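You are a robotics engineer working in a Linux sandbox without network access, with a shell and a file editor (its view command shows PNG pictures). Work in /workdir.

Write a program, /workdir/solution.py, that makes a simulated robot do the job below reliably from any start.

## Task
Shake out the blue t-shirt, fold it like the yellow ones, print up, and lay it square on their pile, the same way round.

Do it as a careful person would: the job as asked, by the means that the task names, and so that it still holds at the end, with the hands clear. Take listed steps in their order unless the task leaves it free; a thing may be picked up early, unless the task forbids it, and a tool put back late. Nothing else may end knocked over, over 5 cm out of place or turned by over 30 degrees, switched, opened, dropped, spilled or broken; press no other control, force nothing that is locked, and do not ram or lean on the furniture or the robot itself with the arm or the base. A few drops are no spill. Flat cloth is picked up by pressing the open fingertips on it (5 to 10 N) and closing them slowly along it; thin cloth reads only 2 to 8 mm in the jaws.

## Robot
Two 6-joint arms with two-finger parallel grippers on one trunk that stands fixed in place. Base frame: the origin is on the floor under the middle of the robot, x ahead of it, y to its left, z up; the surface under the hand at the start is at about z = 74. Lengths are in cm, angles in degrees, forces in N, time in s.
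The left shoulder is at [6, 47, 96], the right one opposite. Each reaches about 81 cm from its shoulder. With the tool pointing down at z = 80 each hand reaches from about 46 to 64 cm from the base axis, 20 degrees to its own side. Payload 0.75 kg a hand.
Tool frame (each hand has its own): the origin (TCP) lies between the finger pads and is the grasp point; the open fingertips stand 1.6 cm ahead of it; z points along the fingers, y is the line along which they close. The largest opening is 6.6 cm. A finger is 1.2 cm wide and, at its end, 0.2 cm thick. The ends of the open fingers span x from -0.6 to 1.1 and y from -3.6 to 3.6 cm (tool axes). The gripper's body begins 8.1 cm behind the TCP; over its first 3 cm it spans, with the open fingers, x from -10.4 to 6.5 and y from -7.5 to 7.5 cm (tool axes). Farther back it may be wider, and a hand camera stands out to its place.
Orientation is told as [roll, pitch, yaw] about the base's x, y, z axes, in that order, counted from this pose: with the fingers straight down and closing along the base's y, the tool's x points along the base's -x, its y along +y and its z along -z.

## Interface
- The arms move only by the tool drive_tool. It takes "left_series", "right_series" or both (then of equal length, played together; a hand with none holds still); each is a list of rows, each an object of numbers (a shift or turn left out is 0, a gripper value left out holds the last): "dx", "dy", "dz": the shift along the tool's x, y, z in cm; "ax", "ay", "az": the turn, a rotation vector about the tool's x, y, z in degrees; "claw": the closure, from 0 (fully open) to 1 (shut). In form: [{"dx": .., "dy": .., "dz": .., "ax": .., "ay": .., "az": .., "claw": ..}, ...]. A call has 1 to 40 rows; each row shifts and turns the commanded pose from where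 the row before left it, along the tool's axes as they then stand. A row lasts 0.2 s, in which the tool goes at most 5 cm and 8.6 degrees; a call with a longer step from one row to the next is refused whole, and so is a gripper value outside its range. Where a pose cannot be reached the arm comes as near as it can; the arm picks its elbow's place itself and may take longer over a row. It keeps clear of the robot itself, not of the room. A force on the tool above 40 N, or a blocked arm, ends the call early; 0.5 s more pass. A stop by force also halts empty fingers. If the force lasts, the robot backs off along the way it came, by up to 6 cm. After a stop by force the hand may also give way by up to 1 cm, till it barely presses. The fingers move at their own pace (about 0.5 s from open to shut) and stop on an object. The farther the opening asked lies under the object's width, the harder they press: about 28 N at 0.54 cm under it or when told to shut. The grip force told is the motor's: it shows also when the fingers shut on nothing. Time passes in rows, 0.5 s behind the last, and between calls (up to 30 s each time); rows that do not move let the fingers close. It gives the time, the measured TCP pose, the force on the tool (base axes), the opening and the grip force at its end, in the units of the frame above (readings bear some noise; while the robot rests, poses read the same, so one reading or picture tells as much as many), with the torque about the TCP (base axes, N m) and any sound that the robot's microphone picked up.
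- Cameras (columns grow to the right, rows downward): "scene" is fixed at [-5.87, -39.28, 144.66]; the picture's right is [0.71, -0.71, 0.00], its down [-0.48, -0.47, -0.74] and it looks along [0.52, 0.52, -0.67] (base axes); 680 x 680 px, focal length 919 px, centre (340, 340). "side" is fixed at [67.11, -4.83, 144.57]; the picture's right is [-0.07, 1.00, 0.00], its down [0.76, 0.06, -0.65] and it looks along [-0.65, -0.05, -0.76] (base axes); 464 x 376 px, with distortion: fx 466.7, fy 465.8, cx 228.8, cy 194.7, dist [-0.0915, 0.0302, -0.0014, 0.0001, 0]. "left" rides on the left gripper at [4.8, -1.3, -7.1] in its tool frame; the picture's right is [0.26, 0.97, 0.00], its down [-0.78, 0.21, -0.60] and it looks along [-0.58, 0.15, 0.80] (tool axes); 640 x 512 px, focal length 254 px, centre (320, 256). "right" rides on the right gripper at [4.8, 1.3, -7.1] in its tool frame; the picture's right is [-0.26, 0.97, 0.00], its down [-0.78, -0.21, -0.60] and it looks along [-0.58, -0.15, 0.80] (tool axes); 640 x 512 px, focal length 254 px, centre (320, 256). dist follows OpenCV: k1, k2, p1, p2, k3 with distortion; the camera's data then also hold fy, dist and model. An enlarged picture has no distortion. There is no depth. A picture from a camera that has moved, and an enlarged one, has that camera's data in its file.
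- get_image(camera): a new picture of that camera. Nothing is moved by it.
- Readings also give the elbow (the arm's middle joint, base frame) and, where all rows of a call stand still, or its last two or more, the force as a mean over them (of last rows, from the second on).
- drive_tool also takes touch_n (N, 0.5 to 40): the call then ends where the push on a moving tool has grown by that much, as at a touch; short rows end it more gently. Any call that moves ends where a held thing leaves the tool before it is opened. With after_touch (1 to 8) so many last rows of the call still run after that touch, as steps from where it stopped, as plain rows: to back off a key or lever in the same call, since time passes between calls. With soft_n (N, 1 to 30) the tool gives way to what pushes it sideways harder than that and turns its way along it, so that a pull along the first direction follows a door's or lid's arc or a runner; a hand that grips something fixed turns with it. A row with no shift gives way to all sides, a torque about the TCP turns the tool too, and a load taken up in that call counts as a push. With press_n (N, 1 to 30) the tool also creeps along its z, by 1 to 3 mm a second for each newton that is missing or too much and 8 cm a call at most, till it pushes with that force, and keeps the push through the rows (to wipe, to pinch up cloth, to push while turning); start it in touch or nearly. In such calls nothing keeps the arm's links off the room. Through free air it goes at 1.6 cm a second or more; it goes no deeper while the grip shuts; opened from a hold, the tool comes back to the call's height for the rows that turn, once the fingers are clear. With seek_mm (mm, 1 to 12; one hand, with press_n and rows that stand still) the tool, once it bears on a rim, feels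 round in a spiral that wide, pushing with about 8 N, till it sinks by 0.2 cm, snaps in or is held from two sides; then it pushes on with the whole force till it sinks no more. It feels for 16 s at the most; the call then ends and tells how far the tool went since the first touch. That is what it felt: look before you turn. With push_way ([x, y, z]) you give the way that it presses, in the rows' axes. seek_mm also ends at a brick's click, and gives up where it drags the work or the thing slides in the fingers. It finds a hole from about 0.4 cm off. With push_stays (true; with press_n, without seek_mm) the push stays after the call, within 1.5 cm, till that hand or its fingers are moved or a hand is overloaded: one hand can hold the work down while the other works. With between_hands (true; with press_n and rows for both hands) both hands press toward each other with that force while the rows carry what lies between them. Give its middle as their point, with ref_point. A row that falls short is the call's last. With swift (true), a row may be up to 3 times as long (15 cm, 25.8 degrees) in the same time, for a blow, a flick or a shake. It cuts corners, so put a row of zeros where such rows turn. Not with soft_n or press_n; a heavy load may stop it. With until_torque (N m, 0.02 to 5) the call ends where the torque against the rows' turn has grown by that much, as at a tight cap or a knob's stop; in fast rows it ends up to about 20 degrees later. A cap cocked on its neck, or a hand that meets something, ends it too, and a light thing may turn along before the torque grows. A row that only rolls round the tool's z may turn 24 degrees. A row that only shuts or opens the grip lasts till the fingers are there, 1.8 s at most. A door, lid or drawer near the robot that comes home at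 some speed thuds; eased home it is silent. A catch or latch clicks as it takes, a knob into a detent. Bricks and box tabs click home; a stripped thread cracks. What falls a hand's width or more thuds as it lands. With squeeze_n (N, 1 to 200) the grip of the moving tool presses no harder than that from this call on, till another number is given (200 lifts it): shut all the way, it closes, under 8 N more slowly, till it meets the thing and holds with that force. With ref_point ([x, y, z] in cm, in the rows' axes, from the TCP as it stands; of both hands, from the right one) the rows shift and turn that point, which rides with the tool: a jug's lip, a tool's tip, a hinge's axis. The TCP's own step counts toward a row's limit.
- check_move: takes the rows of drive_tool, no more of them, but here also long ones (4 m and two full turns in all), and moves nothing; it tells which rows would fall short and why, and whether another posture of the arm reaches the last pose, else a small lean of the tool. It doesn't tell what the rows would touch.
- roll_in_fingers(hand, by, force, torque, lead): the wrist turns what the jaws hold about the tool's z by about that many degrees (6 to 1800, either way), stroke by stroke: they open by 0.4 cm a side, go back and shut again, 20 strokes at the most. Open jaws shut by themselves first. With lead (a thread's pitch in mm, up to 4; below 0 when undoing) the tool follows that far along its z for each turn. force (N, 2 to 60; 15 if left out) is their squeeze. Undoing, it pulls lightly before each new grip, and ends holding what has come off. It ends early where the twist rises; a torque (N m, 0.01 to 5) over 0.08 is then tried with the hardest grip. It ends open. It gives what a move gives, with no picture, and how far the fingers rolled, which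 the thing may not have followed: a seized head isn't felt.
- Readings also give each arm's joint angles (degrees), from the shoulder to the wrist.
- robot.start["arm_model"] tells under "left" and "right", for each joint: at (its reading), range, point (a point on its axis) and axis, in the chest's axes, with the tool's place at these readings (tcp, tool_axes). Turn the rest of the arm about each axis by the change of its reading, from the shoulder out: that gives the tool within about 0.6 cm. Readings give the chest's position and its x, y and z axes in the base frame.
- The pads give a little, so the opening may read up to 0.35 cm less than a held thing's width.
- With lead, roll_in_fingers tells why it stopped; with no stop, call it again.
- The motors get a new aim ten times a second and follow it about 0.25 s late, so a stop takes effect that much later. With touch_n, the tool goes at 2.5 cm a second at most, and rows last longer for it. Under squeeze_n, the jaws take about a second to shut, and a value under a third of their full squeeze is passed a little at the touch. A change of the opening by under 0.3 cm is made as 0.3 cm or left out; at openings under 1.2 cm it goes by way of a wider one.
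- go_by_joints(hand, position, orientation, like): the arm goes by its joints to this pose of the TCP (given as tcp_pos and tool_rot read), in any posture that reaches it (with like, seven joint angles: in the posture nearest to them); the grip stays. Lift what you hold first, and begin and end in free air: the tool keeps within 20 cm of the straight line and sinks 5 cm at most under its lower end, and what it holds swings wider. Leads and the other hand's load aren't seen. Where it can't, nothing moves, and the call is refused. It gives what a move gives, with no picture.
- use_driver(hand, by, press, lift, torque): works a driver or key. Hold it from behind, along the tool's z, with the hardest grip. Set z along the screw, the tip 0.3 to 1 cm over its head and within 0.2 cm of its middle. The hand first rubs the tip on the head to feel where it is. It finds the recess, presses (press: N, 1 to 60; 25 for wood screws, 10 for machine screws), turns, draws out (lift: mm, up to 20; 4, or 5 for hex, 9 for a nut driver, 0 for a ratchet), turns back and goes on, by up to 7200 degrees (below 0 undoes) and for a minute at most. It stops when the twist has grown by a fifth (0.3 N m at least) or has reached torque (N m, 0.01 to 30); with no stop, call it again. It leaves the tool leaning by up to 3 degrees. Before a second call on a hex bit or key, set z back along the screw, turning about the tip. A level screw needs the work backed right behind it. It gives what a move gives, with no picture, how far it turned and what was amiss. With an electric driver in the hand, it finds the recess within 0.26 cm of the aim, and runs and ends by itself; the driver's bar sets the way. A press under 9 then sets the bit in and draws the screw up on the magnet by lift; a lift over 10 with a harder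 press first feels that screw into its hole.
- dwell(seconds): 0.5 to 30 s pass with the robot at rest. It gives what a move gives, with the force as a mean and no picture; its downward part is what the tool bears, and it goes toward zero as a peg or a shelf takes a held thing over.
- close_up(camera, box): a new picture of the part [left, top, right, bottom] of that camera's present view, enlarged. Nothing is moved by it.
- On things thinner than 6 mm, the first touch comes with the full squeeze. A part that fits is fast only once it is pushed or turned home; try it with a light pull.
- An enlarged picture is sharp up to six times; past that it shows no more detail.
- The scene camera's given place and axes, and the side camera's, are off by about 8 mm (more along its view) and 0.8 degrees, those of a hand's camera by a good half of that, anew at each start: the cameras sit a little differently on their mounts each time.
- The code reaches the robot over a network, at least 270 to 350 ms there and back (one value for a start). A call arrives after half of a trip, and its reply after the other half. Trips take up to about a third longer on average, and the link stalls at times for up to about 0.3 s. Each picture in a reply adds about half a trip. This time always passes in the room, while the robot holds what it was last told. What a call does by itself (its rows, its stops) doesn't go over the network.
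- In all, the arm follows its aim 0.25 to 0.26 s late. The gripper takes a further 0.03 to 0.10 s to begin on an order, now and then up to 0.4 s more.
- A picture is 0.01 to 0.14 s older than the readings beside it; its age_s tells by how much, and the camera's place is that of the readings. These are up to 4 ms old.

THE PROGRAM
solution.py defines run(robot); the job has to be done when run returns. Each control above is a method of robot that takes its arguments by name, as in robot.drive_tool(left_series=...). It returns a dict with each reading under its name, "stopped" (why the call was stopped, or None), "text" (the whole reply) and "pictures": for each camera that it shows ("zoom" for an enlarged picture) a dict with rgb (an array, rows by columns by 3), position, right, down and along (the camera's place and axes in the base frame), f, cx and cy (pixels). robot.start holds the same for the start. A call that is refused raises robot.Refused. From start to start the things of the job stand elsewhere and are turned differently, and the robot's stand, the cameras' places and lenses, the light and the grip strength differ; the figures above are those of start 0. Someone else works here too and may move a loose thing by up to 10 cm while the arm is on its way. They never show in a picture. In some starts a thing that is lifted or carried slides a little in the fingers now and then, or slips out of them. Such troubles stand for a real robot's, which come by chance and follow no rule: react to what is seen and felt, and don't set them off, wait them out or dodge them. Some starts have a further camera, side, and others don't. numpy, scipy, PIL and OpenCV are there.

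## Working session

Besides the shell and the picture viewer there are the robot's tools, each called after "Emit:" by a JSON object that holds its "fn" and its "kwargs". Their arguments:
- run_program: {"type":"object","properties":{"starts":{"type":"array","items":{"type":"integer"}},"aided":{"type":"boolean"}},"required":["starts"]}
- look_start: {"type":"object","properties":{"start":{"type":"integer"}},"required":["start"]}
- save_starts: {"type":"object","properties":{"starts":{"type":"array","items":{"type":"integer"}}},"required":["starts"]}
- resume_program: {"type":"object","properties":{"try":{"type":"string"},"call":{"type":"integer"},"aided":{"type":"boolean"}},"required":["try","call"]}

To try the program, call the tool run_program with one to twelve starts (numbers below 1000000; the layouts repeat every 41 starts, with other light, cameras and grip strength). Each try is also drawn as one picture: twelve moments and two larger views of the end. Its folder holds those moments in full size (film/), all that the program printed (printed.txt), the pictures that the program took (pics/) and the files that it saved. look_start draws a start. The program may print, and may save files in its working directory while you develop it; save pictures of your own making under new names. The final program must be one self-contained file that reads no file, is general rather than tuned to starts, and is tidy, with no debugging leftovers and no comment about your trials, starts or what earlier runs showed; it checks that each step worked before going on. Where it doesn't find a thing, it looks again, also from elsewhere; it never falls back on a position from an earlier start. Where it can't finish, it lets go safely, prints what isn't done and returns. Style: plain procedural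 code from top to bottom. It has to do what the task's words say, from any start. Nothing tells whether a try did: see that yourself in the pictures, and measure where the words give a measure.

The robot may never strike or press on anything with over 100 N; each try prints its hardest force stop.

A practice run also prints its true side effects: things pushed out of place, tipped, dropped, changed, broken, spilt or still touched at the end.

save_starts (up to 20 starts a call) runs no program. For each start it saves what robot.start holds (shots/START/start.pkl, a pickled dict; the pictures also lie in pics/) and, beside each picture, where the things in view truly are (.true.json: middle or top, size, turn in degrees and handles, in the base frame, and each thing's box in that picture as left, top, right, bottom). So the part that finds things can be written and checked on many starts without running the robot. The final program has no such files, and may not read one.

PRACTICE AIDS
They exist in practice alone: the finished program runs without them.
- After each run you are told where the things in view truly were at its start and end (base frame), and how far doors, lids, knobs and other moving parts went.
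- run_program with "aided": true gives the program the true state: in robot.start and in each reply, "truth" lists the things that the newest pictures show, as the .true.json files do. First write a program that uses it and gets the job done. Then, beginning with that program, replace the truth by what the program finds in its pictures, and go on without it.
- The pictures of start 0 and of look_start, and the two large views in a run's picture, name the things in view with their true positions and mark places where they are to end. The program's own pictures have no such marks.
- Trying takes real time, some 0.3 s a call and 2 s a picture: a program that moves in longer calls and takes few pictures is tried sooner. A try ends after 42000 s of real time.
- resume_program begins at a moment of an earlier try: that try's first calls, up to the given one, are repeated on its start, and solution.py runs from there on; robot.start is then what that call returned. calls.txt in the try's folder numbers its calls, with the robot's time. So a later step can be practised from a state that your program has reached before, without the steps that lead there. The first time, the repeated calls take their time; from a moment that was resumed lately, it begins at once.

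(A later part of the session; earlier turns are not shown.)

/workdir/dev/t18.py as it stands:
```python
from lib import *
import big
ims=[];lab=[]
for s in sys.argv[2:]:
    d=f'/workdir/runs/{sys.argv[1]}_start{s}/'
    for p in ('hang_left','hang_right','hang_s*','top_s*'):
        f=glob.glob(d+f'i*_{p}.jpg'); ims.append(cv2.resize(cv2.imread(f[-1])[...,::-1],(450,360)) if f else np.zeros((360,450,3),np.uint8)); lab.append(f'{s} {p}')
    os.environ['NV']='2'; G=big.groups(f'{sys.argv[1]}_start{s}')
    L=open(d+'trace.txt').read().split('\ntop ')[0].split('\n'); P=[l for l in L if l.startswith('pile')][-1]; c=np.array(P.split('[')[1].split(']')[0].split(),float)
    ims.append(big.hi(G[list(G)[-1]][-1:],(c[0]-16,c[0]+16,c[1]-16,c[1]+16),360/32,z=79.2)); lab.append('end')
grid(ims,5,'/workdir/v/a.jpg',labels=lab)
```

View /workdir/v/b.jpg

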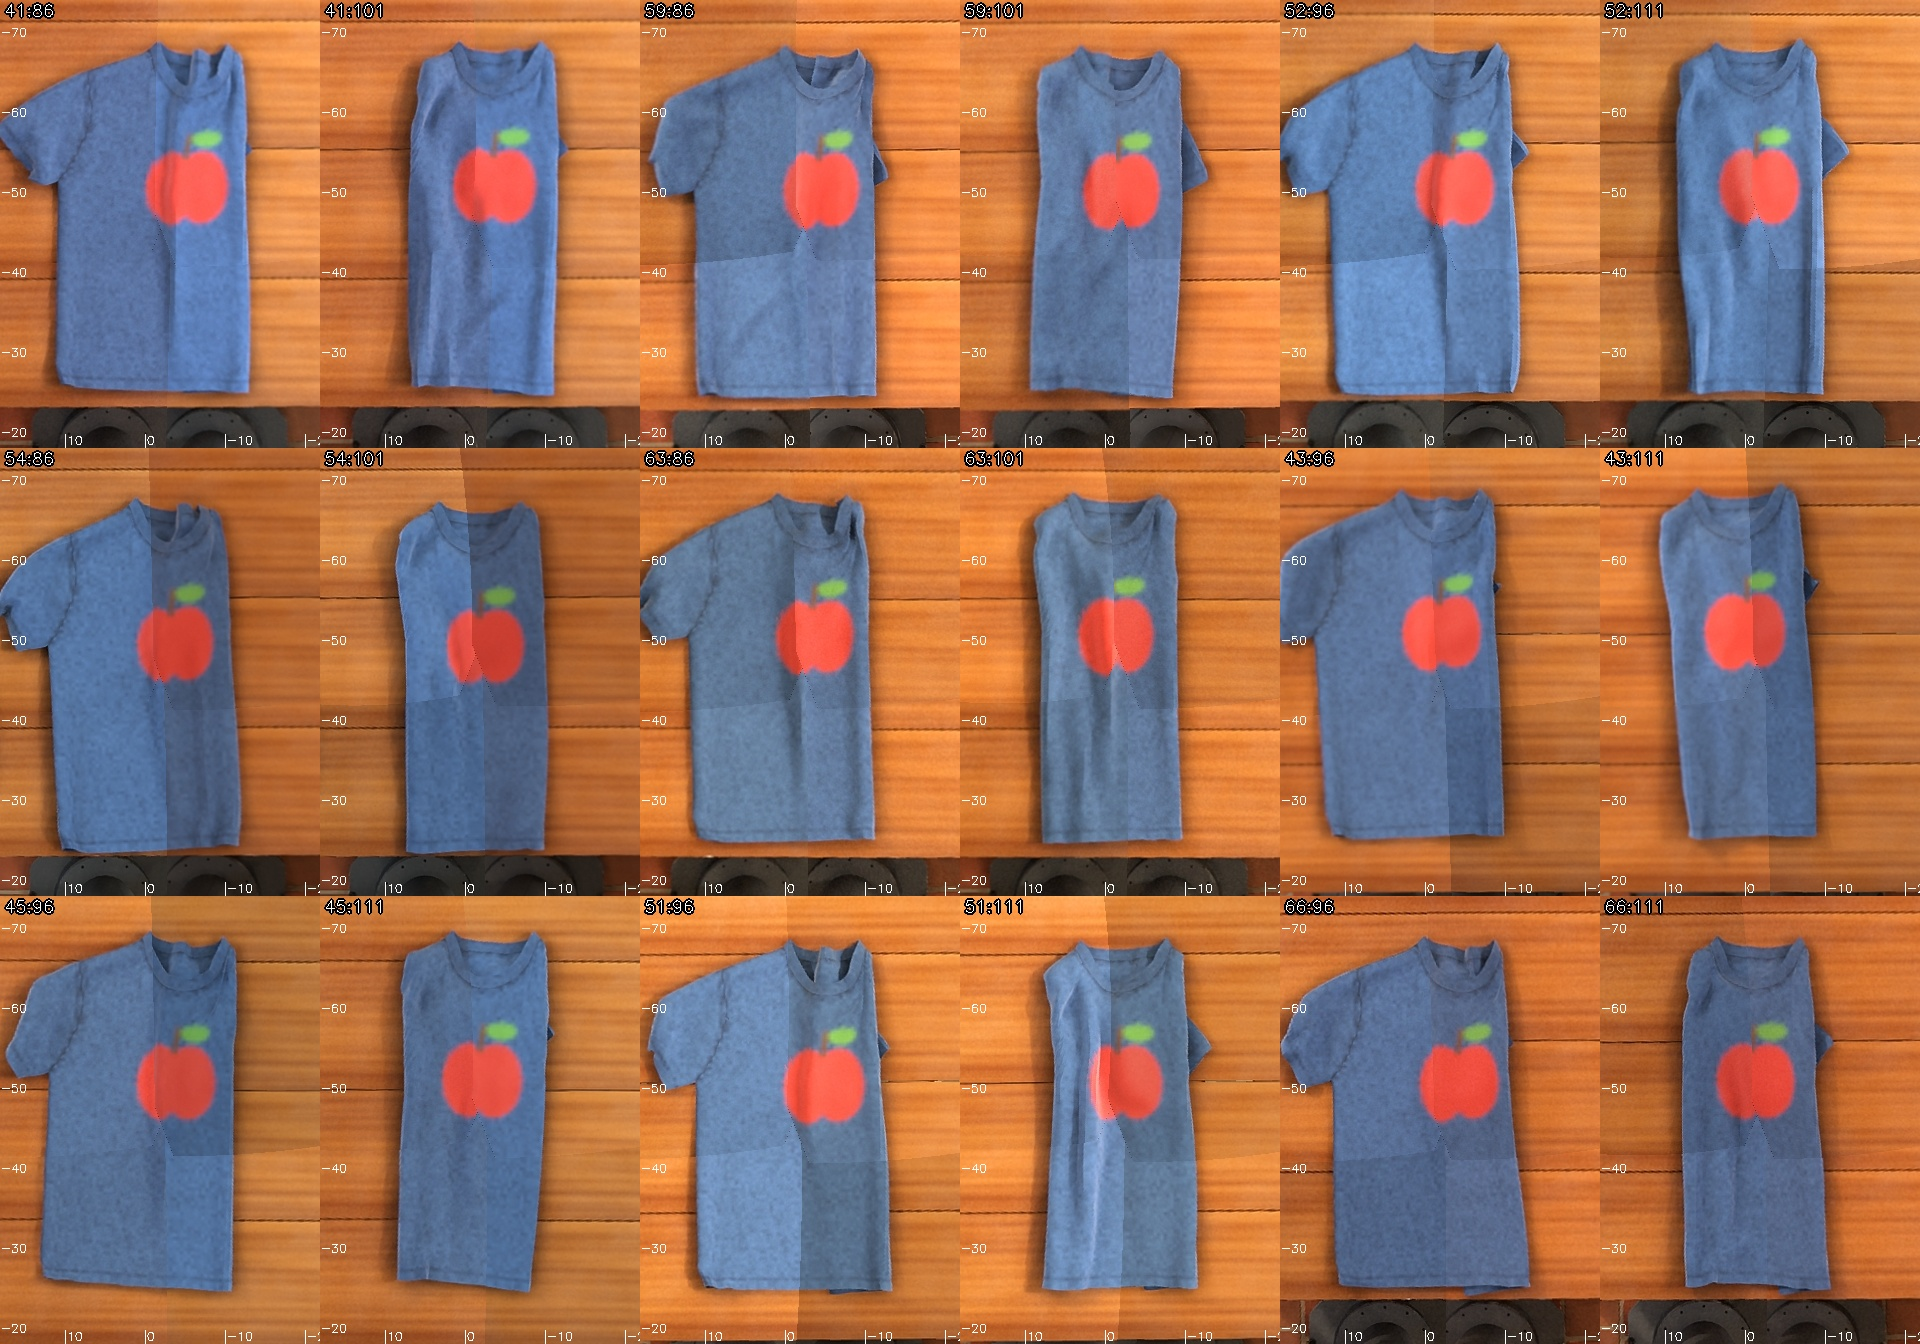

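```bash
cd /workdir; cat old/src_011/i_fold.py; ls dev/e*.py; cat dev/e8.py | head -40; for s in 10 36 22 13 4; do echo "== $s"; grep -E "^(variant|lie|fold|pinch|top|lay)" runs/011_start$s/trace.txt | cut -c1-160 | tail -12; done
```

```text
# ---------------------------------------------------------------- folding

def lie_of(shirt):
    """How the shirt lies on the table, its end near the robot taken as the hem: the middle of that
    end, the way to the collar, the way to the left, and its width and length."""
    lower = shirt.points[:, 0] < shirt.points[:, 0].min() + 23
    left, right = straight_edge(shirt, heading(90), lower), straight_edge(shirt, heading(-90), lower)
    across = unit(left.out - right.out)
    up, middle = -left_of(across), (left.middle + right.middle) / 2
    end = straight_edge(shirt, -up, slack=12)
    hem = middle + up * ((end.middle - middle) @ up)
    lie = SimpleNamespace(hem=hem, up=up, across=across, width=(left.middle - right.middle) @ across,
                          length=((shirt.points - hem) @ up).max(), taper=wrap(bearing(left.out) - bearing(-right.out)))
    trace("lie", hem, bearing(up), "width", lie.width, "length", lie.length, "taper", lie.taper, "end", bearing(end.out))
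    return lie


def ends_of(shirt, point, way):
    """Where a line enters the shirt and where it leaves it."""
    points = point + np.arange(-50, 50, 0.2)[:, None] * way
    return points[value_at(shirt.mask, points) > 0.5][[0, -1]]


def fold_side(shirt, hand):
    """Fold this hand's side under: lift the line of the crease till the side hangs from it, and lay it back."""
    lie, other = lie_of(shirt), HANDS[hand == "left"]
    out, first = SIDE[hand] * lie.across, hand == "left"
    flap = (BODY_WIDTH - V.width) / 2 + V.extra * first
    near, far = ends_of(shirt, lie.hem + (lie.width / 2 - flap) * out, lie.up)
    grips = plan_grips({hand: [(far - inset * lie.up, out) for inset in (2.3, 3.0, 4.0, 5.0)],
                        other: [(near + inset * lie.up, out) for inset in (1.5, 2.2, 3.0, 4.0)]}, 20, V.gap)
    pinch(grips)
    taut = 0.4 * unit(grips["left"].spot - grips["right"].spot)
    lift, rest = 15.0, 1.8
    inward = next(by for by in np.arange(lift - rest, -9, -0.5)
                  if norm(grips[hand].spot - by * out - S.shoulder[hand][:2]) < 78.3)

    def leg(by, height, **more):
        return holding_at({h: above(g.spot + SIDE[h] * taut + by * out, height) for h, g in grips.items()}, **more)

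    end = lift - rest - inward + (1.5 if first else V.over)
    trace("fold", inward, end)
    move(leg(-0.15 * inward, 3.0, step=2.5), leg(-0.6 * inward, 0.6 * lift, step=3.0), leg(-inward, lift, step=3.0),
         leg(-inward, lift, rows=2), leg(end - 5.5, rest + 3, step=2.5))
    trim(HANDS)
    move(leg(end, rest, step=1.5), leg(end, rest))
    let_go(out)


dev/e2.py
dev/e3.py
dev/e4.py
dev/e5.py
dev/e6.py
dev/e7.py
dev/e8.py
dev/e9.py
dev/ed.py
V=SimpleNamespace()
STARTS=[0,13,18,22, 2,4,36,10,11,17,25,27]
def recover():
    let_go()
    for h in HANDS:
        if S.adrift[h]:
            move({h:pose(S.goal[h][0]+6*UP*(S.goal[h][0][2]<100))}); anchor(h)
def twice(step,height=0.3,views=None):
    for n in range(3):
        try: return step(see_shirt(views if n==0 else None,height))
        except Missed as e:
            trace('MISHAP',e); recover()
    raise Mishap('missed thrice')
def last(s):
    if not hasattr(V,'drawn'): V.drawn=1; draw_pile_near(s.points[:,1].max()+3.5)
    lay_on_pile(s,S.pile)
def run(robot):
    wake(robot); k=STARTS.index(start_id()) if start_id() in STARTS else start_id()%12
    V.inset=[1.5,2.4,3.2,3.9][k%4]; V.width=[17.5,16.3,18.3][k//4]; V.extra=1.0; V.over=[0.5,-1][k//2%2]; V.gap=[3.5,4.2][k%2]; V.take_gap=[4,5,3.5][k%3]
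    trace('variant',vars(V))
    try:
        views=survey(); make_room()
        twice(spread_by_corners,views=views)
        twice(lambda s: spread_by_hem(s,find_hem(s)))
        twice(lambda s: fold_side(s,'left'))
        twice(lambda s: fold_side(s,'right'))
        twice(last,0.6)
        top=see_top(); 'mock' in os.getcwd() or print('top',((top.middle-S.pile.middle)@np.array([S.pile.up,left_of(S.pile.up)]).T).round(1),round(top.length,1),round(top.width,1))
    except Exception as e:
        import traceback; trace('STOP',traceback.format_exc()); print('stop:',str(e)[:60])
        try: recover(); see_shirt()
        except Exception: pass
== 10
pinch [(array([23.2, -6.3]), 43, 27), (array([ 40.7, -20.2]), 21, 0)]
pinch [(array([31.9, 13.9]), 225, 0), (array([ 31.6, -15.4]), -41, 0)]
lie [25.21 -1.41] -0.02 width 31.82 length 43.52 taper 2.05 end 179.20
pinch [(array([63.2,  5.6]), -20, -39), (array([26.7,  5.7]), 0, 0)]
fold 11.70 3.00
lie [25.23 -1.15] -0.19 width 23.00 length 43.56 taper 4.15 end 179.32
pinch [(array([26.5, -4.8]), 0, 0), (array([62.8, -4.9]), 20, -39)]
fold 11.70 0.50
lie [26.43  1.33] -0.34 width 15.39 length 42.82 taper 2.35 end -179.42
pinch [(array([46.6,  6.1]), 90, 18), (array([46.6, -3.5]), 90, -39)]
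lay 21.14 22.14 -2.52
top [-0.27 -0.39] 2.50 23.11 19.51 0.91
== 36
pinch [(array([35. ,  2.2]), 14, 0), (array([ 38.5, -19.8]), -32, 0)]
pinch [(array([31.6, 14. ]), 225, 0), (array([ 31.6, -15.5]), -40, 0)]
lie [24.79 -1.1 ] -1.07 width 31.83 length 43.47 taper 1.29 end 178.38
pinch [(array([62.9,  5.2]), -21, -39), (array([26.4,  5.9]), -1, 0)]
fold 12.20 2.50
lie [25.27 -1.36] -0.82 width 22.61 length 43.27 taper 1.89 end -179.93
pinch [(array([26.7, -4.8]), -1, 0), (array([63.2, -5.4]), 19, -39)]
fold 11.20 1.00
lie [25.09  0.47] 0.22 width 15.59 length 42.86 taper 1.66 end -178.54
pinch [(array([45.4,  5.1]), 90, 21), (array([45.4, -4.1]), 90, -39)]
lay 21.04 17.54 -4.62
top [-0.86  0.8 ] 2.50 22.82 19.04 0.91
== 22
pinch [(array([33.1,  2.8]), 42, 0), (array([ 47. , -14.4]), 5, 0)]
pinch [(array([31.5, 12.6]), 226, 0), (array([ 32.9, -16.8]), -38, 0)]
lie [24.63 -1.  ] -0.97 width 31.63 length 43.62 taper 1.76 end 178.60
pinch [(array([63.8,  5.9]), -21, -39), (array([26.3,  6.5]), -1, 0)]
fold 11.70 3.00
lie [24.71 -0.45] -1.49 width 23.08 length 43.61 taper 2.50 end 179.17
pinch [(array([26.1, -4.8]), -1, 0), (array([63.6, -5.8]), 19, -39)]
fold 11.20 1.00
lie [25.13  0.67] 1.15 width 16.57 length 43.32 taper 2.61 end -180.00
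pinch [(array([45.2,  5.8]), 91, 21), (array([45.4, -3.4]), 91, -39)]
lay 21.68 16.18 -2.91
top [-1.66  0.72] 2.50 22.60 19.82 0.91
== 13
pinch [(array([34.1,  4.6]), 17, 0), (array([ 39.3, -17. ]), -17, 0)]
pinch [(array([30.9, 13.5]), 228, 0), (array([ 31.5, -16. ]), -38, 0)]
lie [25.07 -0.85] -0.22 width 31.85 length 43.38 taper 1.55 end 179.70
pinch [(array([64.6,  6.7]), -20, -39), (array([26.6,  6.8]), 0, 0)]
fold 11.20 3.50
lie [24.76  0.49] -0.64 width 23.70 length 43.47 taper 1.94 end 179.72
pinch [(array([26. , -4.1]), -1, 0), (array([62.1, -4.5]), 19, -39)]
fold 11.70 2.00
lie [24.8   1.34] 0.42 width 18.34 length 43.09 taper 2.60 end -179.29
pinch [(array([45. ,  8.5]), 90, 0), (array([45.1, -5.3]), 90, -33)]
lay 21.32 16.82 -0.32
top [-1.39  0.89] 1.50 20.81 22.12 0.91
== 4
pinch [(array([26.9,  6. ]), 23, 0), (array([ 35.2, -15. ]), -8, 0)]
pinch [(array([31.2, 13.5]), 223, 0), (array([ 32. , -16.5]), -42, 0)]
lie [24.56 -1.33] 1.65 width 31.74 length 43.40 taper 3.61 end -179.05
pinch [(array([63.8,  6.8]), -18, -39), (array([25.9,  5.7]), 2, 0)]
fold 12.20 2.50
lie [24.27 -0.81] -0.37 width 23.01 length 43.66 taper 0.36 end -178.66
pinch [(array([25.9, -4.5]), 0, 0), (array([62.6, -4.7]), 20, -39)]
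fold 11.70 2.00
lie [24.57 -0.66] 0.86 width 15.88 length 43.42 taper 0.92 end -177.97
pinch [(array([45.5,  5.3]), 91, 6), (array([45.7, -5.9]), 91, -39)]
lay 20.90 23.40 -7.56
top [-0.16 -0.44] -2.00 21.94 25.62 0.84
```

```bash
cd /workdir; awk '/STEP fold_side/{c++} c>=3' runs/012_start66/trace.txt | sed -n 1,135p | cut -c1-130 | grep -v snap
```

```text
STEP fold_side
lie [24.44  0.58] 0.66 halves [15.9 16.3] length 43.68 ink 25.54 ['right', 'left'] []
pinch [(array([25.8, -6.8]), 1, 0), (array([63.3, -5.1]), 21, 39)]
#82 move 13 real 2517 t 153.9 
      l goal [25.8 -6.8 85.6] err [-0.1 -0.1 -0.4] tilt 1 F [1.1, -4.0, 2.8] w 3.99
      r goal [62.4 -5.5 85.2] err [-0.   0.1 -0.5] tilt 38 F [2.9, 1.1, 1.4] w 3.89
moved 0.00 0.00
#85 move 2 real 2529 t 156.2 
      l goal [25.8 -6.8 79.1] err [-0.2  0.1 -0.2] tilt 1 F [0.8, -3.3, 1.1] w 3.99
      r goal [62.4 -5.5 78.7] err [-0.2  0.1 -0.2] tilt 38 F [1.5, 1.4, 0.9] w 3.89
#86 move 3 real 2563 t 157.6 
      l goal [25.8 -6.8 75.1] err [-0.1 -0.   0.4] tilt 0 F [-4.5, 10.6, 11.2] w 3.99
      r goal [62.3 -5.5 74.7] err [0.5 0.6 1.4] tilt 42 F [-0.5, -0.3, 11.2] w 3.89
#87 move 7 real 2738 t 161.1 
      l goal [25.8 -6.8 75.4] err [ 0.1 -0.3  0.1] tilt 1 F [0.1, 0.7, 10.0] w 0.30
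      r goal [62.3 -5.5 75. ] err [0.6 0.7 1.1] tilt 42 F [3.1, 2.8, 10.0] w 0.26
fold 11.20 3.20
#88 move 16 real 3119 t 165.2 
      l goal [25.4 -4.5 80.4] err [ 0.2  0.4 -0.6] tilt 1 F [-2.3, 11.4, 1.0] w 0.30
      r goal [62.9 -3.4 80. ] err [-0.3  0.3 -0.9] tilt 38 F [-11.8, -7.9, 1.1] w 0.26
#89 move 6 real 3234 t 167.2 
      l goal [25.4 -9.9 79.9] err [ 0.2  0.2 -0.8] tilt 2 F [-4.5, 15.4, 0.9] w 0.30
      r goal [63.1 -8.7 77.2] err [-0.2  0.4 -0.9] tilt 30 F [9.1, 8.8, 5.0] w 0.26
#90 move 9 real 3334 t 170.1 
      l goal [25.4 -9.9 97. ] err [-0.3 -0.2 -3.3] tilt 9 F [-1.3, 2.0, -3.9] w 6.57
      r goal [63.1 -8.7 97. ] err [ 0.1 -0.3 -3.9] tilt 32 F [7.1, 5.0, -1.0] w 6.60
#91 move 11 real 3342 t 173.2 
      l goal [ 33.  12. 116.] err [ 0.2 -0.6 -1.8] tilt 18 F [1.8, -3.4, -0.5] w 6.57
      r goal [ 33. -18. 116.] err [ 0.3  0.5 -0.8] tilt 19 F [4.0, 5.5, 3.6] w 6.60
#94 move 6 real 3352 t 176.2 
      l goal [ 56.  13. 112.] err [-0.2 -0.4 -1.1] tilt 31 F [-10.2, 7.7, -6.7] w 6.57
      r goal [ 56. -16. 112.] err [-0.3  0.3 -0.5] tilt 28 F [-8.6, -5.5, -6.5] w 6.60
seen 1015.08 78.16
STEP lay_on_pile
lie [25.18 -4.41] 0.22 halves [15.78  6.11] length 43.50 ink 25.58 ['left'] ['right']
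STEP fold_side
lie [25.18 -4.41] 0.22 halves [15.78  6.11] length 43.50 ink 25.58 ['left'] ['right']
pinch [(array([61.5,  3.5]), -20, 39), (array([26.6,  4.6]), 0, 0)]
#97 move 13 real 3369 t 181.5 
      l goal [60.6  3.9 85.2] err [-0.1  0.2 -0.3] tilt 38 F [2.5, -2.9, 1.2] w 3.99
      r goal [26.6  4.6 85.6] err [ 0.1 -0.2 -0.3] tilt 1 F [0.7, 2.1, 2.9] w 3.99
moved 0.00 0.00
#100 move 2 real 3378 t 183.9 
      l goal [60.6  3.9 78.7] err [-0.3  0.3 -0.8] tilt 38 F [-3.2, 4.7, 2.5] w 3.99
      r goal [26.6  4.6 79.1] err [-0.  -0.2 -0.2] tilt 0 F [0.6, 2.8, 2.1] w 3.99
#101 move 3 real 3417 t 185.4 
      l goal [60.6  3.9 74.7] err [ 0.5 -0.3  1.1] tilt 41 F [-8.4, 7.6, 13.6] w 3.99
      r goal [26.6  4.6 75.1] err [0.1 0.2 1.1] tilt 1 F [-1.2, -1.5, 15.0] w 3.99
#102 move 7 real 3803 t 193.6 
      l goal [60.6  3.9 75. ] err [ 0.6 -0.6  0.8] tilt 41 F [-7.6, 6.5, 11.7] w 0.30
      r goal [26.6  4.6 75.4] err [0.3 0.5 0.8] tilt 1 F [-0.2, -0.3, 13.2] w 0.56
fold 11.20 1.70
#103 move 16 real 3953 t 197.7 
      l goal [61.1  0.4 80. ] err [-0.4 -0.3 -1.6] tilt 41 F [4.7, -3.9, -1.0] w 0.30
      r goal [26.3  0.8 80.4] err [ 0.  -0.4 -0.5] tilt 1 F [-2.4, -7.5, 1.8] w 0.30
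#104 move 6 real 4013 t 199.8 
      l goal [61.3  5.7 77.2] err [ 0.  -0.4 -1. ] tilt 31 F [-10.5, 7.9, 3.2] w 0.30
      r goal [26.2  6.3 77.4] err [ 0.4  0.  -0.5] tilt 1 F [-3.5, -10.1, 2.9] w 0.30
#105 move 9 real 4060 t 202.4 
      l goal [61.3  5.7 97. ] err [ 0.6  0.2 -3.8] tilt 34 F [13.6, -9.0, 0.8] w 6.60
      r goal [26.2  6.3 97. ] err [-0.2  0.6 -2.8] tilt 2 F [4.7, 14.4, 1.4] w 6.60
#106 move 11 real 4067 t 205.6 
      l goal [ 56.  13. 112.] err [ 0.4 -0.4 -3.3] tilt 29 F [0.5, -1.5, -2.6] w 6.60
      r goal [ 56. -16. 112.] err [-0.1  0.3 -0.7] tilt 28 F [-10.8, -5.3, -5.9] w 6.60
#109 move 6 real 4076 t 208.7 
      l goal [ 33.  12. 116.] err [ 0.6 -0.3 -1.7] tilt 18 F [4.5, -6.5, 3.7] w 6.60
      r goal [ 33. -18. 116.] err [ 0.5  0.2 -1.1] tilt 19 F [4.0, 3.5, 3.0] w 6.60
seen 733.28 76.12
STEP lay_on_pile
lie [25.34 -1.76] 0.85 halves [9.32 7.67] length 43.32 ink 25.60 [] ['left', 'right']
#112 move 8 real 4087 t 212.4 
      l goal [ 42.5  36.  106.9] err [ 0.1  0.1 -0.4] tilt 16 F [0.7, -0.2, 2.4] w 6.60
      r goal [ 34. -32. 108.] err [ 0.4  0.4 -0.3] tilt 1 F [4.3, 2.4, 3.0] w 6.60
#114 move 8 real 4094 t 215.4 
      l goal [ 45.3  37.2 106.9] err [-0.1  0.1 -0.6] tilt 16 F [-7.5, 0.8, -3.4] w 6.60
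      r goal [ 34. -32. 108.] err [ 0.3  0.3 -0.4] tilt 1 F [3.1, 1.4, 2.6] w 6.60
pile [44.79 34.23] 0.66 22.00 18.70
push [ -4.27 -12.28] -9.66 -15.00 4.18 -89.34 [ 0.   -0.34 -0.94]
#116 move 22 real 4106 t 221.3 
      l goal [48.8 47.8 82.5] err [-0.2  0.1  0.2] tilt 20 F [2.0, 0.1, 2.1] w 6.60
      r goal [ 34. -32. 108.] err [ 0.3  0.2 -0.4] tilt 1 F [1.9, 2.4, 1.8] w 6.60
#117 move 28 real 4125 t 227.7 
      l goal [46.8 34.9 95.5] err [-0.6 -0.1 -2.1] tilt 20 F [-1.5, 0.1, -4.1] w 6.60
      r goal [ 34. -32. 108.] err [ 0.2  0.2 -0.4] tilt 1 F [3.3, 1.4, 0.3] w 6.60
#118 move 34 real 4141 t 235.4 
      l goal [ 38.8  24.4 106.9] err [ 0.2  0.2 -2. ] tilt 15 F [-0.4, 0.8, -4.7] w 6.60
      r goal [ 34. -32. 108.] err [ 0.2  0.1 -0.4] tilt 1 F [1.5, 1.6, 0.5] w 6.60
#120 move 8 real 4149 t 238.3 
      l goal [ 41.8  24.6 106.9] err [-0.   0.1 -0.5] tilt 16 F [-7.5, 3.5, -4.0] w 6.60
      r goal [ 34. -32. 108.] err [ 0.2  0.1 -0.4] tilt 1 F [2.0, 1.0, 0.9] w 6.60
pile [41.   22.36] -12.43 22.29 18.46
reach 2.77 11.00 10.80
pinch [(array([46. ,  3.8]), 91, 21), (array([46.2, -5.4]), 91, 39)]
#122 move 27 real 4165 t 245.3 
      l goal [46.   4.4 85.5] err [-0.2  0.5 -0.8] tilt 20 F [-6.9, 6.8, -0.4] w 5.38
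      r goal [46.2 -6.4 85.2] err [-0.2 -0.3 -0.4] tilt 38 F [-5.8, -3.7, 2.0] w 5.41
moved 0.00 0.72
#125 move 2 real 4173 t 247.6 
      l goal [46.   4.4 79. ] err [ 0.3  0.1 -0.2] tilt 21 F [2.4, -1.6, 2.2] w 5.38
      r goal [46.2 -6.4 78.7] err [ 0.  -0.   0.1] tilt 39 F [0.8, 1.2, 0.4] w 5.41
#126 move 3 real 4192 t 249.0 
      l goal [46.   4.4 75. ] err [ 0.2 -0.   0.8] tilt 21 F [-0.4, 1.8, 10.2] w 5.41
      r goal [46.2 -6.4 74.7] err [0.4 0.5 1.7] tilt 40 F [-5.9, -6.2, 19.4] w 5.38
#127 move 7 real 4288 t 251.9 
      l goal [46.   4.4 75.3] err [ 0.3 -0.2  0.4] tilt 22 F [8.9, -4.0, 11.4] w 0.59
      r goal [46.2 -6.4 75. ] err [0.7 0.6 1.3] tilt 40 F [0.8, 0.8, 14.3] w 0.63
lay 21.06 23.06 -13.29
#128 move 12 real 4578 t 255.1 
      l goal [ 46.    4.7 104.6] err [-0.2 -0.2 -0.9] tilt 20 F [-11.3, 9.3, -5.5] w 0.59
      r goal [ 46.2  -6.7 104.3] err [ 0.1  0.2 -2.6] tilt 38 F [-0.4, 0.6, -2.9] w 0.59
#129 move 11 real 4818 t 258.3 
      l goal [ 55.7  24.7 103.1] err [-0.2 -0.1 -0.5] tilt 21 F [-14.2, 2.7, -5.2] w 0.59
      r goal [ 52.9  13.2 102.1] err [-0.1  0.2 -1.1] tilt 70 F [-2.9, -2.4, 0.9] w 0.59
hang_side
hang_left
hang_right
#133 move 13 real 5131 t 263.2 
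```

```bash
cd /workdir; for r in 012_start54 012_start63 012_start43 012_start45 012_start77 012_start51 012_start58 012_start66 012_start68 011_start10 011_start36 011_start22 011_start13 011_start4; do echo "== $r $(grep -m1 ^variant runs/$r/trace.txt | cut -c1-110)"; grep -B7 -A6 "^lay " runs/$r/trace.txt | grep -E "goal" | awk '{printf "%s %s/%s | ", $1, $(NF-2), $NF} END {print ""}'; grep -E "^top " runs/$r/trace.txt; done
```

```text
== 012_start54 variant {'take_gap': 5.5, 'narrow': 0.8, 'taper': 0.0}
r 18.0]/5.40 | l 3.8]/1.26 | r 3.8]/1.23 | l 4.5]/0.57 | r 9.0]/0.57 | l -6.2]/0.57 | r -4.7]/0.57 | l -2.4]/0.57 | r 1.7]/0.57 | 
top [-0.76  0.27] 9.00 22.39 20.97 0.91 [-5.5  -1.57]
== 012_start63 variant {'take_gap': 4.5, 'narrow': 1.25, 'taper': 0.0}
r 1.9]/4.60 | l 14.6]/4.39 | r 14.9]/4.49 | l 11.6]/0.78 | r 14.1]/0.74 | l -5.0]/0.76 | r -3.9]/0.64 | l -3.4]/0.74 | r 1.2]/0.64 | 
top [0.59 0.04] 2.50 22.40 21.46 0.91 [-6.27 -1.55]
== 012_start43 variant {'take_gap': 5.5, 'narrow': 1.25, 'taper': 0.0}
r 1.3]/5.39 | l 15.5]/5.42 | r 18.7]/5.39 | l 11.0]/0.72 | r 14.8]/0.58 | l -5.9]/0.64 | r -3.6]/0.58 | l -4.1]/0.64 | r 1.0]/0.58 | 
top [-1.12 -1.05] 3.00 21.63 18.90 0.91 [-5.71 -0.52]
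== 012_start45 variant {'take_gap': 6.4, 'narrow': 1.25, 'taper': 0.0}
r 1.5]/6.59 | l 14.6]/6.33 | r 17.5]/6.29 | l 12.0]/0.63 | r 14.3]/0.63 | l -5.3]/0.59 | r -4.3]/0.59 | l -2.9]/0.59 | r 1.8]/0.59 | 
top [-1.14  0.51] 5.00 22.86 20.76 0.91 [-6.37 -1.82]
== 012_start77 variant {'take_gap': 4.5, 'narrow': 0.8, 'taper': 0.6}
r 1.1]/4.41 | l 16.5]/4.41 | r 18.7]/4.41 | l 10.7]/0.71 | r 16.4]/0.80 | l -4.0]/0.59 | r -4.1]/0.63 | l -3.7]/0.38 | r 2.2]/0.63 | 
top [-0.78 -0.75] 4.00 21.32 23.71 0.87 [-5.62 -0.99]
== 012_start51 variant {'take_gap': 5.5, 'narrow': 0.8, 'taper': 0.6}
r 2.8]/5.40 | l 13.6]/5.36 | r 17.2]/5.36 | l 10.0]/0.72 | r 16.4]/0.65 | l -5.7]/0.70 | r -3.7]/0.61 | l -4.8]/0.70 | r 0.5]/0.59 | 
top [-0.54 -0.5 ] 5.00 22.27 20.18 0.92 [-5.63 -0.07]
== 012_start58 variant {'take_gap': 4.5, 'narrow': 1.25, 'taper': 0.6}
r 1.8]/4.55 | l 14.9]/4.38 | r 17.1]/4.55 | l 10.6]/0.73 | r 13.9]/0.66 | l -5.1]/0.70 | r -4.7]/0.63 | l -3.0]/0.70 | r 1.5]/0.59 | 
top [-0.27 -1.05] 2.50 22.08 22.57 0.89 [-5.62 -0.45]
== 012_start66 variant {'take_gap': 5.5, 'narrow': 1.25, 'taper': 0.6}
r 0.4]/5.41 | l 10.2]/5.41 | r 19.4]/5.38 | l 11.4]/0.59 | r 14.3]/0.63 | l -5.5]/0.59 | r -2.9]/0.59 | l -5.2]/0.59 | r 0.9]/0.59 | 
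top [-0.03 -0.39] 0.50 21.83 19.81 0.93 [-6.29 -0.6 ]
== 012_start68 variant {'take_gap': 6.4, 'narrow': 1.25, 'taper': 0.6}
r 2.9]/6.59 | l 12.7]/6.33 | r 18.7]/6.29 | l 8.9]/0.76 | r 16.5]/0.69 | l -3.8]/0.73 | r -4.6]/0.64 | l -2.4]/0.73 | r 2.1]/0.64 | 
top [-0.89 -0.08] 8.50 22.32 21.34 0.91 [-5.72 -1.46]
== 011_start10 variant {'inset': 3.9, 'width': 16.3, 'extra': 1.0, 'over': -1, 'gap': 4.2, 'take_gap': 5}
r 2.9]/5.08 | l 10.0]/5.05 | r 14.9]/4.99 | l 12.6]/0.61 | r 12.7]/0.35 | l -5.9]/0.52 | r -3.3]/0.35 | l -4.4]/0.52 | r 0.8]/0.32 | 
top [-0.27 -0.39] 2.50 23.11 19.51 0.91
== 011_start36 variant {'inset': 3.2, 'width': 16.3, 'extra': 1.0, 'over': -1, 'gap': 3.5, 'take_gap': 4}
r 2.8]/4.09 | l 12.8]/3.84 | r 17.4]/3.82 | l 12.9]/0.64 | r 14.5]/0.37 | l -2.9]/0.61 | r -4.0]/0.35 | l -2.2]/0.61 | r 1.2]/0.34 | 
top [-0.86  0.8 ] 2.50 22.82 19.04 0.91
== 011_start22 variant {'inset': 3.9, 'width': 17.5, 'extra': 1.0, 'over': -1, 'gap': 4.2, 'take_gap': 4}
r 1.7]/4.09 | l 15.7]/4.00 | r 15.0]/3.97 | l 15.7]/0.43 | r 13.7]/0.65 | l -4.4]/0.43 | r -4.8]/0.65 | l -3.7]/0.43 | r 1.4]/0.62 | 
top [-1.66  0.72] 2.50 22.60 19.82 0.91
== 011_start13 variant {'inset': 2.4, 'width': 17.5, 'extra': 1.0, 'over': 0.5, 'gap': 4.2, 'take_gap': 5}
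r 1.5]/5.02 | l 16.3]/4.84 | r 18.6]/5.03 | l 12.9]/0.73 | r 15.8]/0.74 | l -5.4]/0.66 | r -3.6]/0.62 | l -3.6]/0.66 | r 1.9]/0.61 | 
top [-1.39  0.89] 1.50 20.81 22.12 0.91
== 011_start4 variant {'inset': 2.4, 'width': 16.3, 'extra': 1.0, 'over': 0.5, 'gap': 4.2, 'take_gap': 3.5}
r 2.5]/3.62 | l 10.6]/3.47 | r 17.4]/3.35 | l 9.1]/0.43 | r 15.8]/0.79 | l -3.8]/0.40 | r -4.2]/0.40 | l -4.7]/0.40 | r 1.8]/0.36 | 
top [-0.16 -0.44] -2.00 21.94 25.62 0.84
```

```bash
cd /workdir/dev; python3 t18.py 011 10 36 22 && cp ../v/a.jpg ../v/a1.jpg;  python3 big.py b 8 6 '(18,74,-22,18)' 011_10:3,4 011_36:3,4 011_22:3,4 011_13:3,4 011_4:3,4 012_77:3,4
```

```text
(no output)
```

View /workdir/v/a1.jpg

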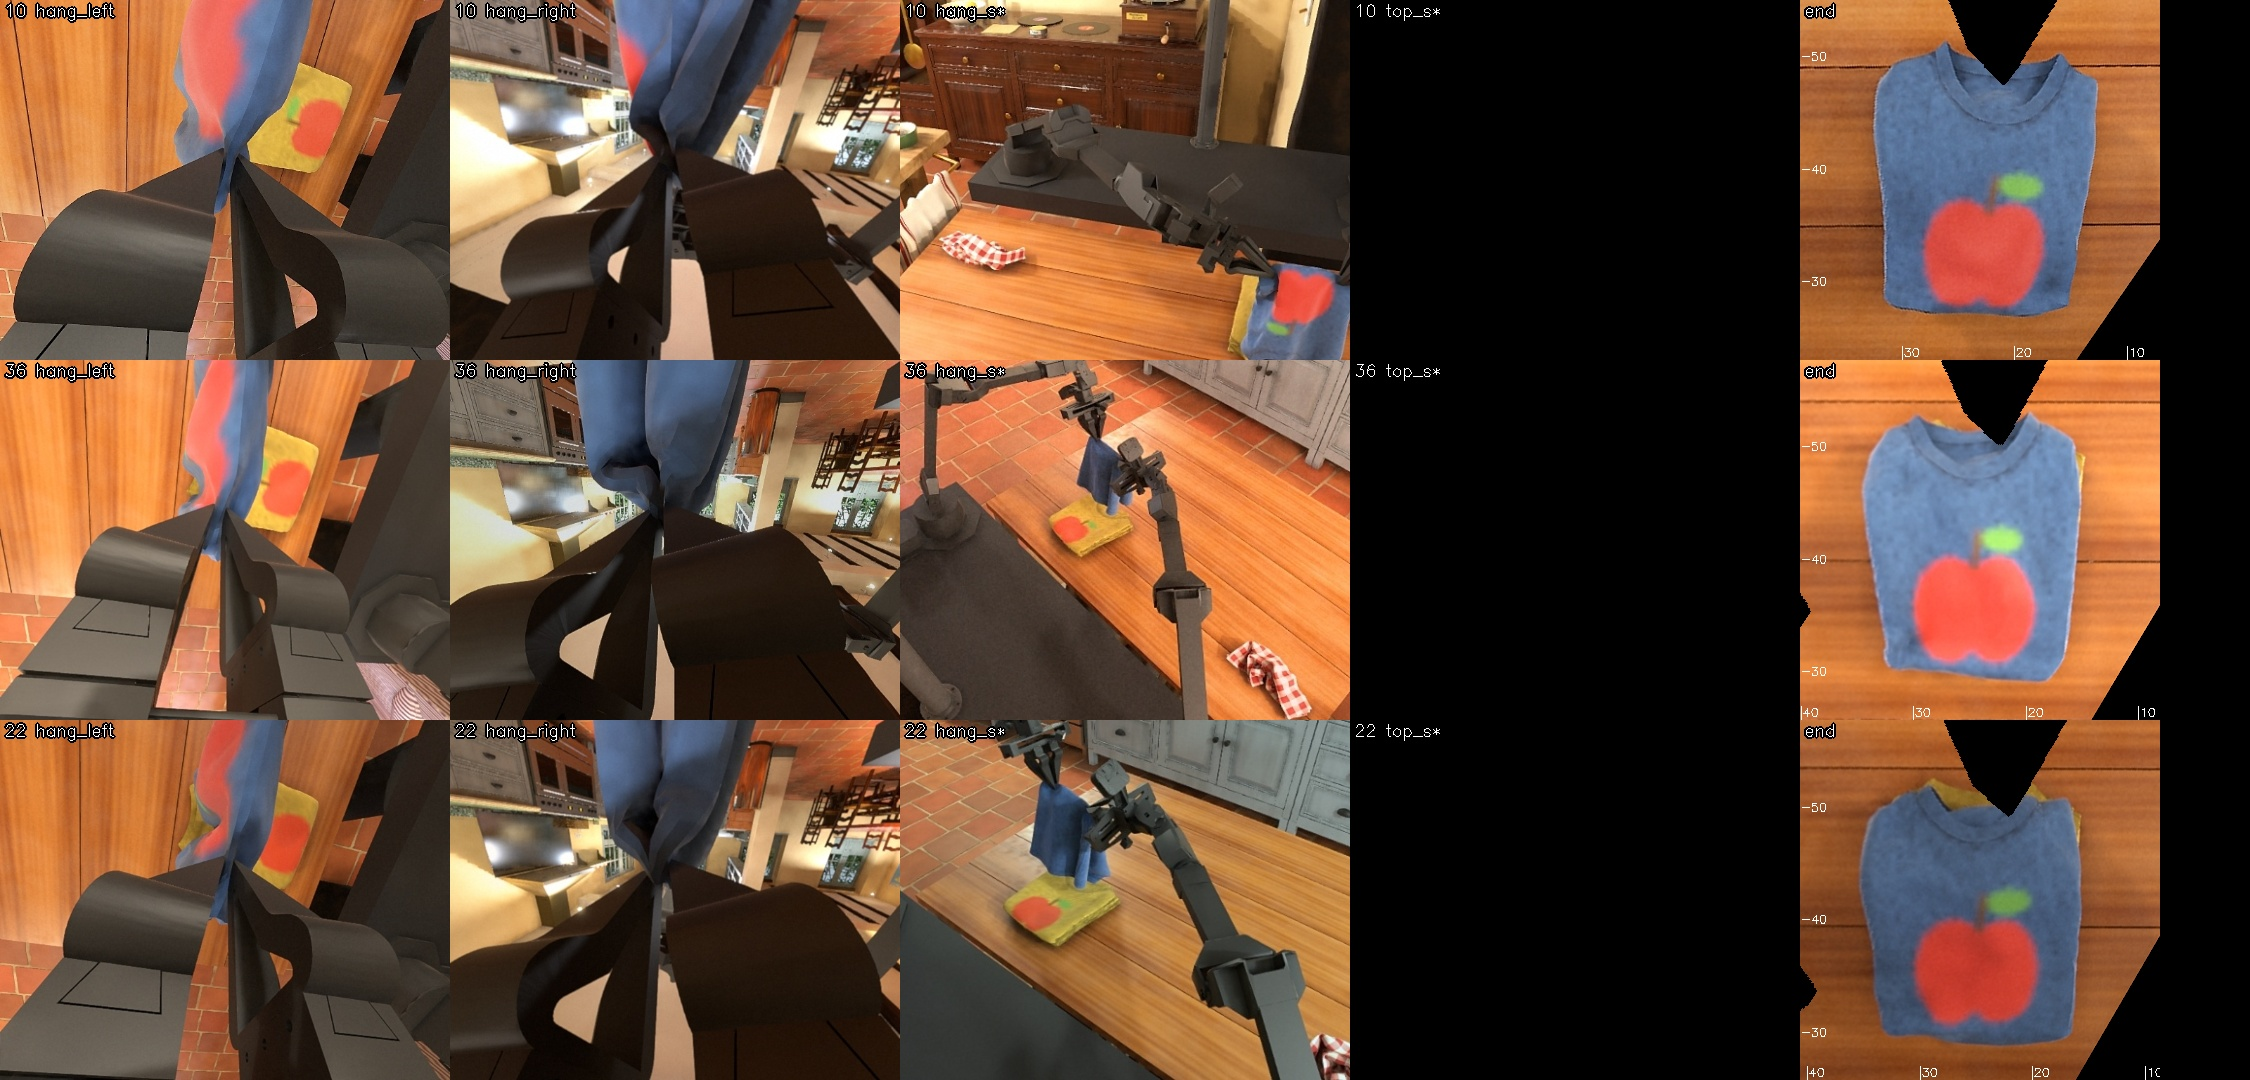

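View /workdir/v/b.jpg

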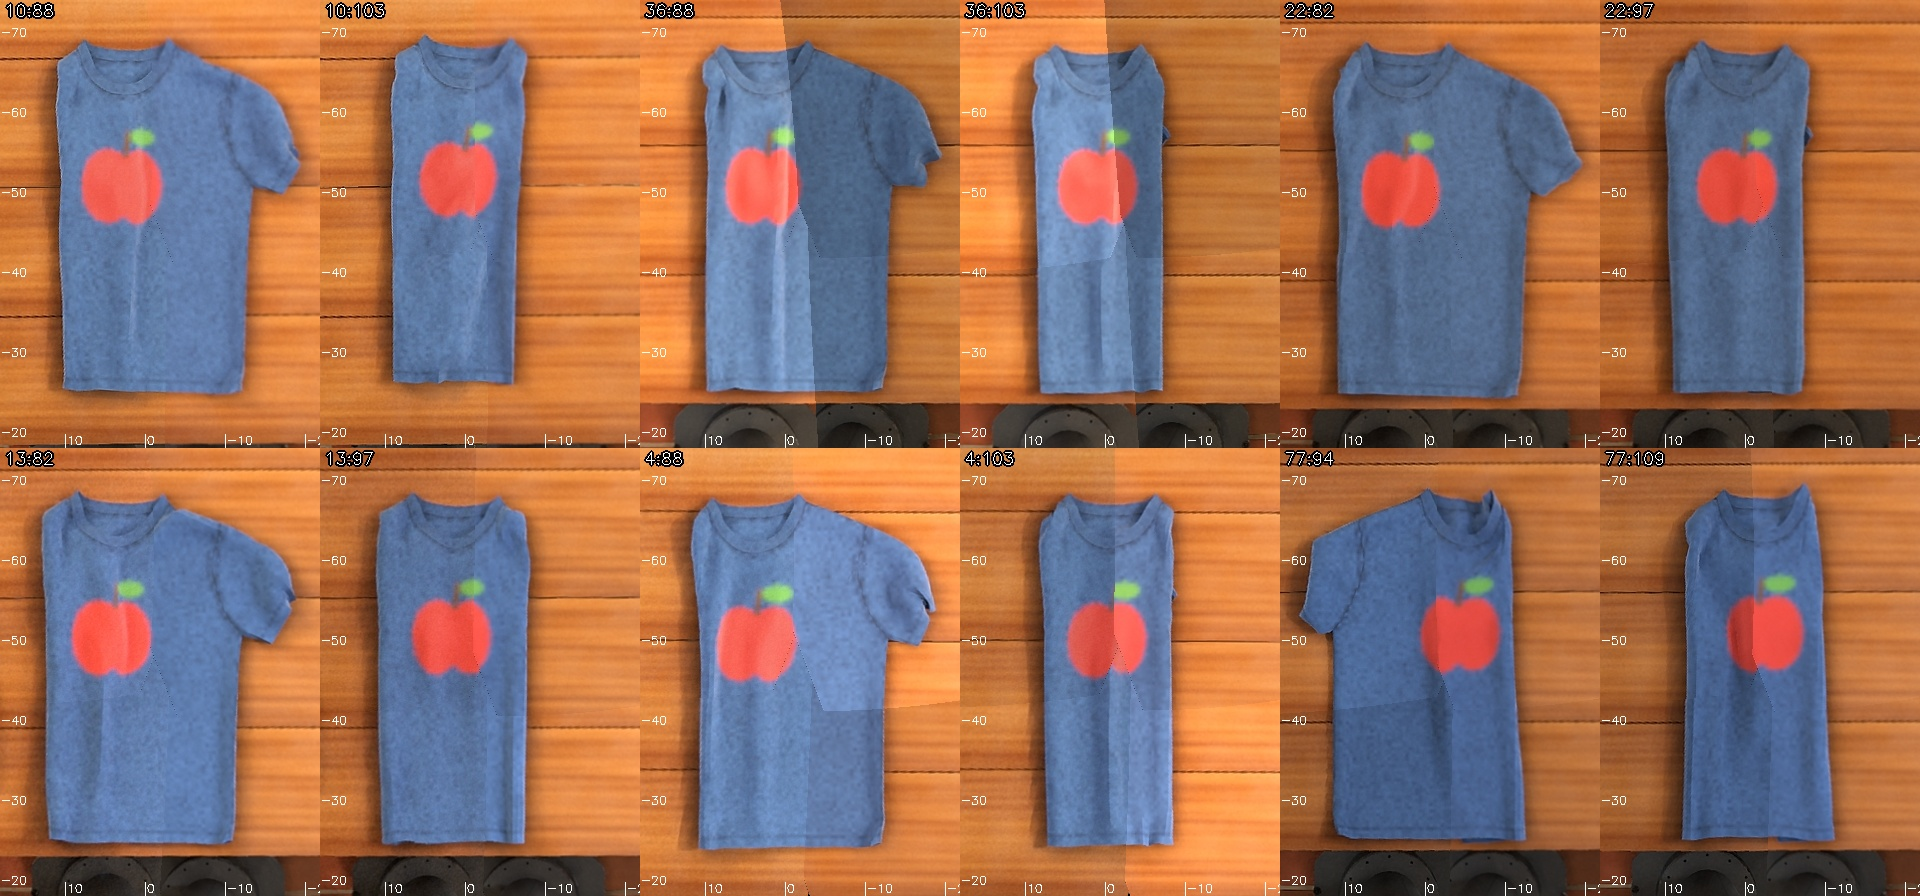

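```bash
cd /workdir/dev; cat lib.py | head -60; for s in 58 77 43; do echo == $s; grep -E "^(push|pile)" ../runs/012_start$s/trace.txt | cut -c1-150; done
```

```text
import os, sys, glob, pickle, json, time
def _src(parts): return ''.join(open(f).read() for f in sorted(glob.glob('/workdir/src/*.py')) if os.path.basename(f)[0] in parts)
for _f in sorted(glob.glob('/workdir/src/[a-y]_*.py')): exec(compile(open(_f).read(),_f,'exec'))
np.set_printoptions(suppress=True,linewidth=200,precision=2)
def trace(*a,**k): print(*a)
from util import load, grid
def setup(s):
    st=pickle.load(open(f'/workdir/shots/{s%41 if s%41<40 else 0}/start.pkl','rb')); read_arms(st); S.offset={h:np.zeros(12) for h in HANDS}; return st
def loadv(run):
    out={}
    for f in sorted(glob.glob(f'/workdir/runs/{run}/v*.pkl')):
        d,off,truth=pickle.load(open(f,'rb')); v=SimpleNamespace(**d); v.rgb=cv2.imread(f[:-4]+'.png')[...,::-1].copy(); v.truth=truth; v.off=off
        out[int(os.path.basename(f)[1:4])]=v
    return out
def ready(run):
    setup(0); V=loadv(run); L=list(V.values()); S.offset=L[-1].off
    S.fingers={h:find_fingers([v for v in L[:12] if v.hand==h]) for h in HANDS}
    return V
def orth(v,box=(12,82,-50,35),s=6,z=74.2):
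    C,R=camera_pose(v); K=np.array([[v.f,0,v.centre[0]],[0,v.f,v.centre[1]],[0,0,1]])
    H=K@R.T@np.array([[0,-1/s,box[1]-C[0]],[-1/s,0,box[3]-C[1]],[0,0,z-C[2]]]); size=(int((box[3]-box[2])*s),int((box[1]-box[0])*s))
    return cv2.warpPerspective(v.rgb,H,size,flags=cv2.WARP_INVERSE_MAP|cv2.INTER_LINEAR)
_t=open('/workdir/dev/tracer.py').read(); exec(_t[_t.index('def show('):])
== 58
pile [45.23 29.95] 15.41 4.00 22.15 18.96 -31.00
pile [45.28 30.12] 15.90 22.33 18.82
push [-0.48  5.51] -14.38 -3.71 6.62 105.90 [-0.09  0.33 -0.94]
pile [45.3 35.1] 0.08 22.11 18.51
pile [45.28 35.08] -0.78 22.22 18.56
push [ -8.19 -13.75] 0.00 -30.00 5.47 -90.78 [-0.   -0.34 -0.94]
pile [40.26 22.29] -1.52 22.43 18.55
push [4.32 8.19] 17.42 -35.00 2.30 88.48 [ 0.01  0.34 -0.94]
== 77
pile [46.48 24.79] 35.30 3.50 22.35 18.71 -31.20
pile [46.37 24.87] 34.79 22.42 18.85
push [-1.11 12.64] -33.00 -13.29 8.21 124.79 [-0.08  0.11 -0.99]
pile [44.05 38.19] 3.78 22.45 18.62
pile [44.08 38.13] 4.31 22.46 18.66
push [ -4.26 -17.49] -6.00 -15.00 3.28 -85.69 [ 0.03 -0.34 -0.94]
pile [40.92 21.58] -3.85 22.59 18.73
push [ 3.15 16.55] 8.15 -11.01 0.70 86.15 [ 0.02  0.34 -0.94]
push [  2.3  -13.27] 30.48 -9.72 -3.62 -85.69 [ 0.03 -0.34 -0.94]
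== 43
pile [41.2  21.95] 10.21 4.00 22.34 18.63 -36.40
pile [41.16 22.  ] 10.59 22.21 18.67
push [-1.11 12.66] -10.59 -0.29 1.97 100.59 [-0.06  0.34 -0.94]
pile [41.59 34.6 ] -10.20 22.31 18.50
pile [41.62 34.62] -10.69 22.26 18.54
push [ -1.26 -10.93] 8.17 0.00 -1.71 -100.69 [-0.06 -0.34 -0.94]
pile [40.4  24.35] -3.79 22.25 18.42
push [ 0.77 -2.34] 11.41 14.71 -13.13 -93.79 [-0.02 -0.34 -0.94]
pile [39.23 21.83] 9.63 21.67 18.81
```

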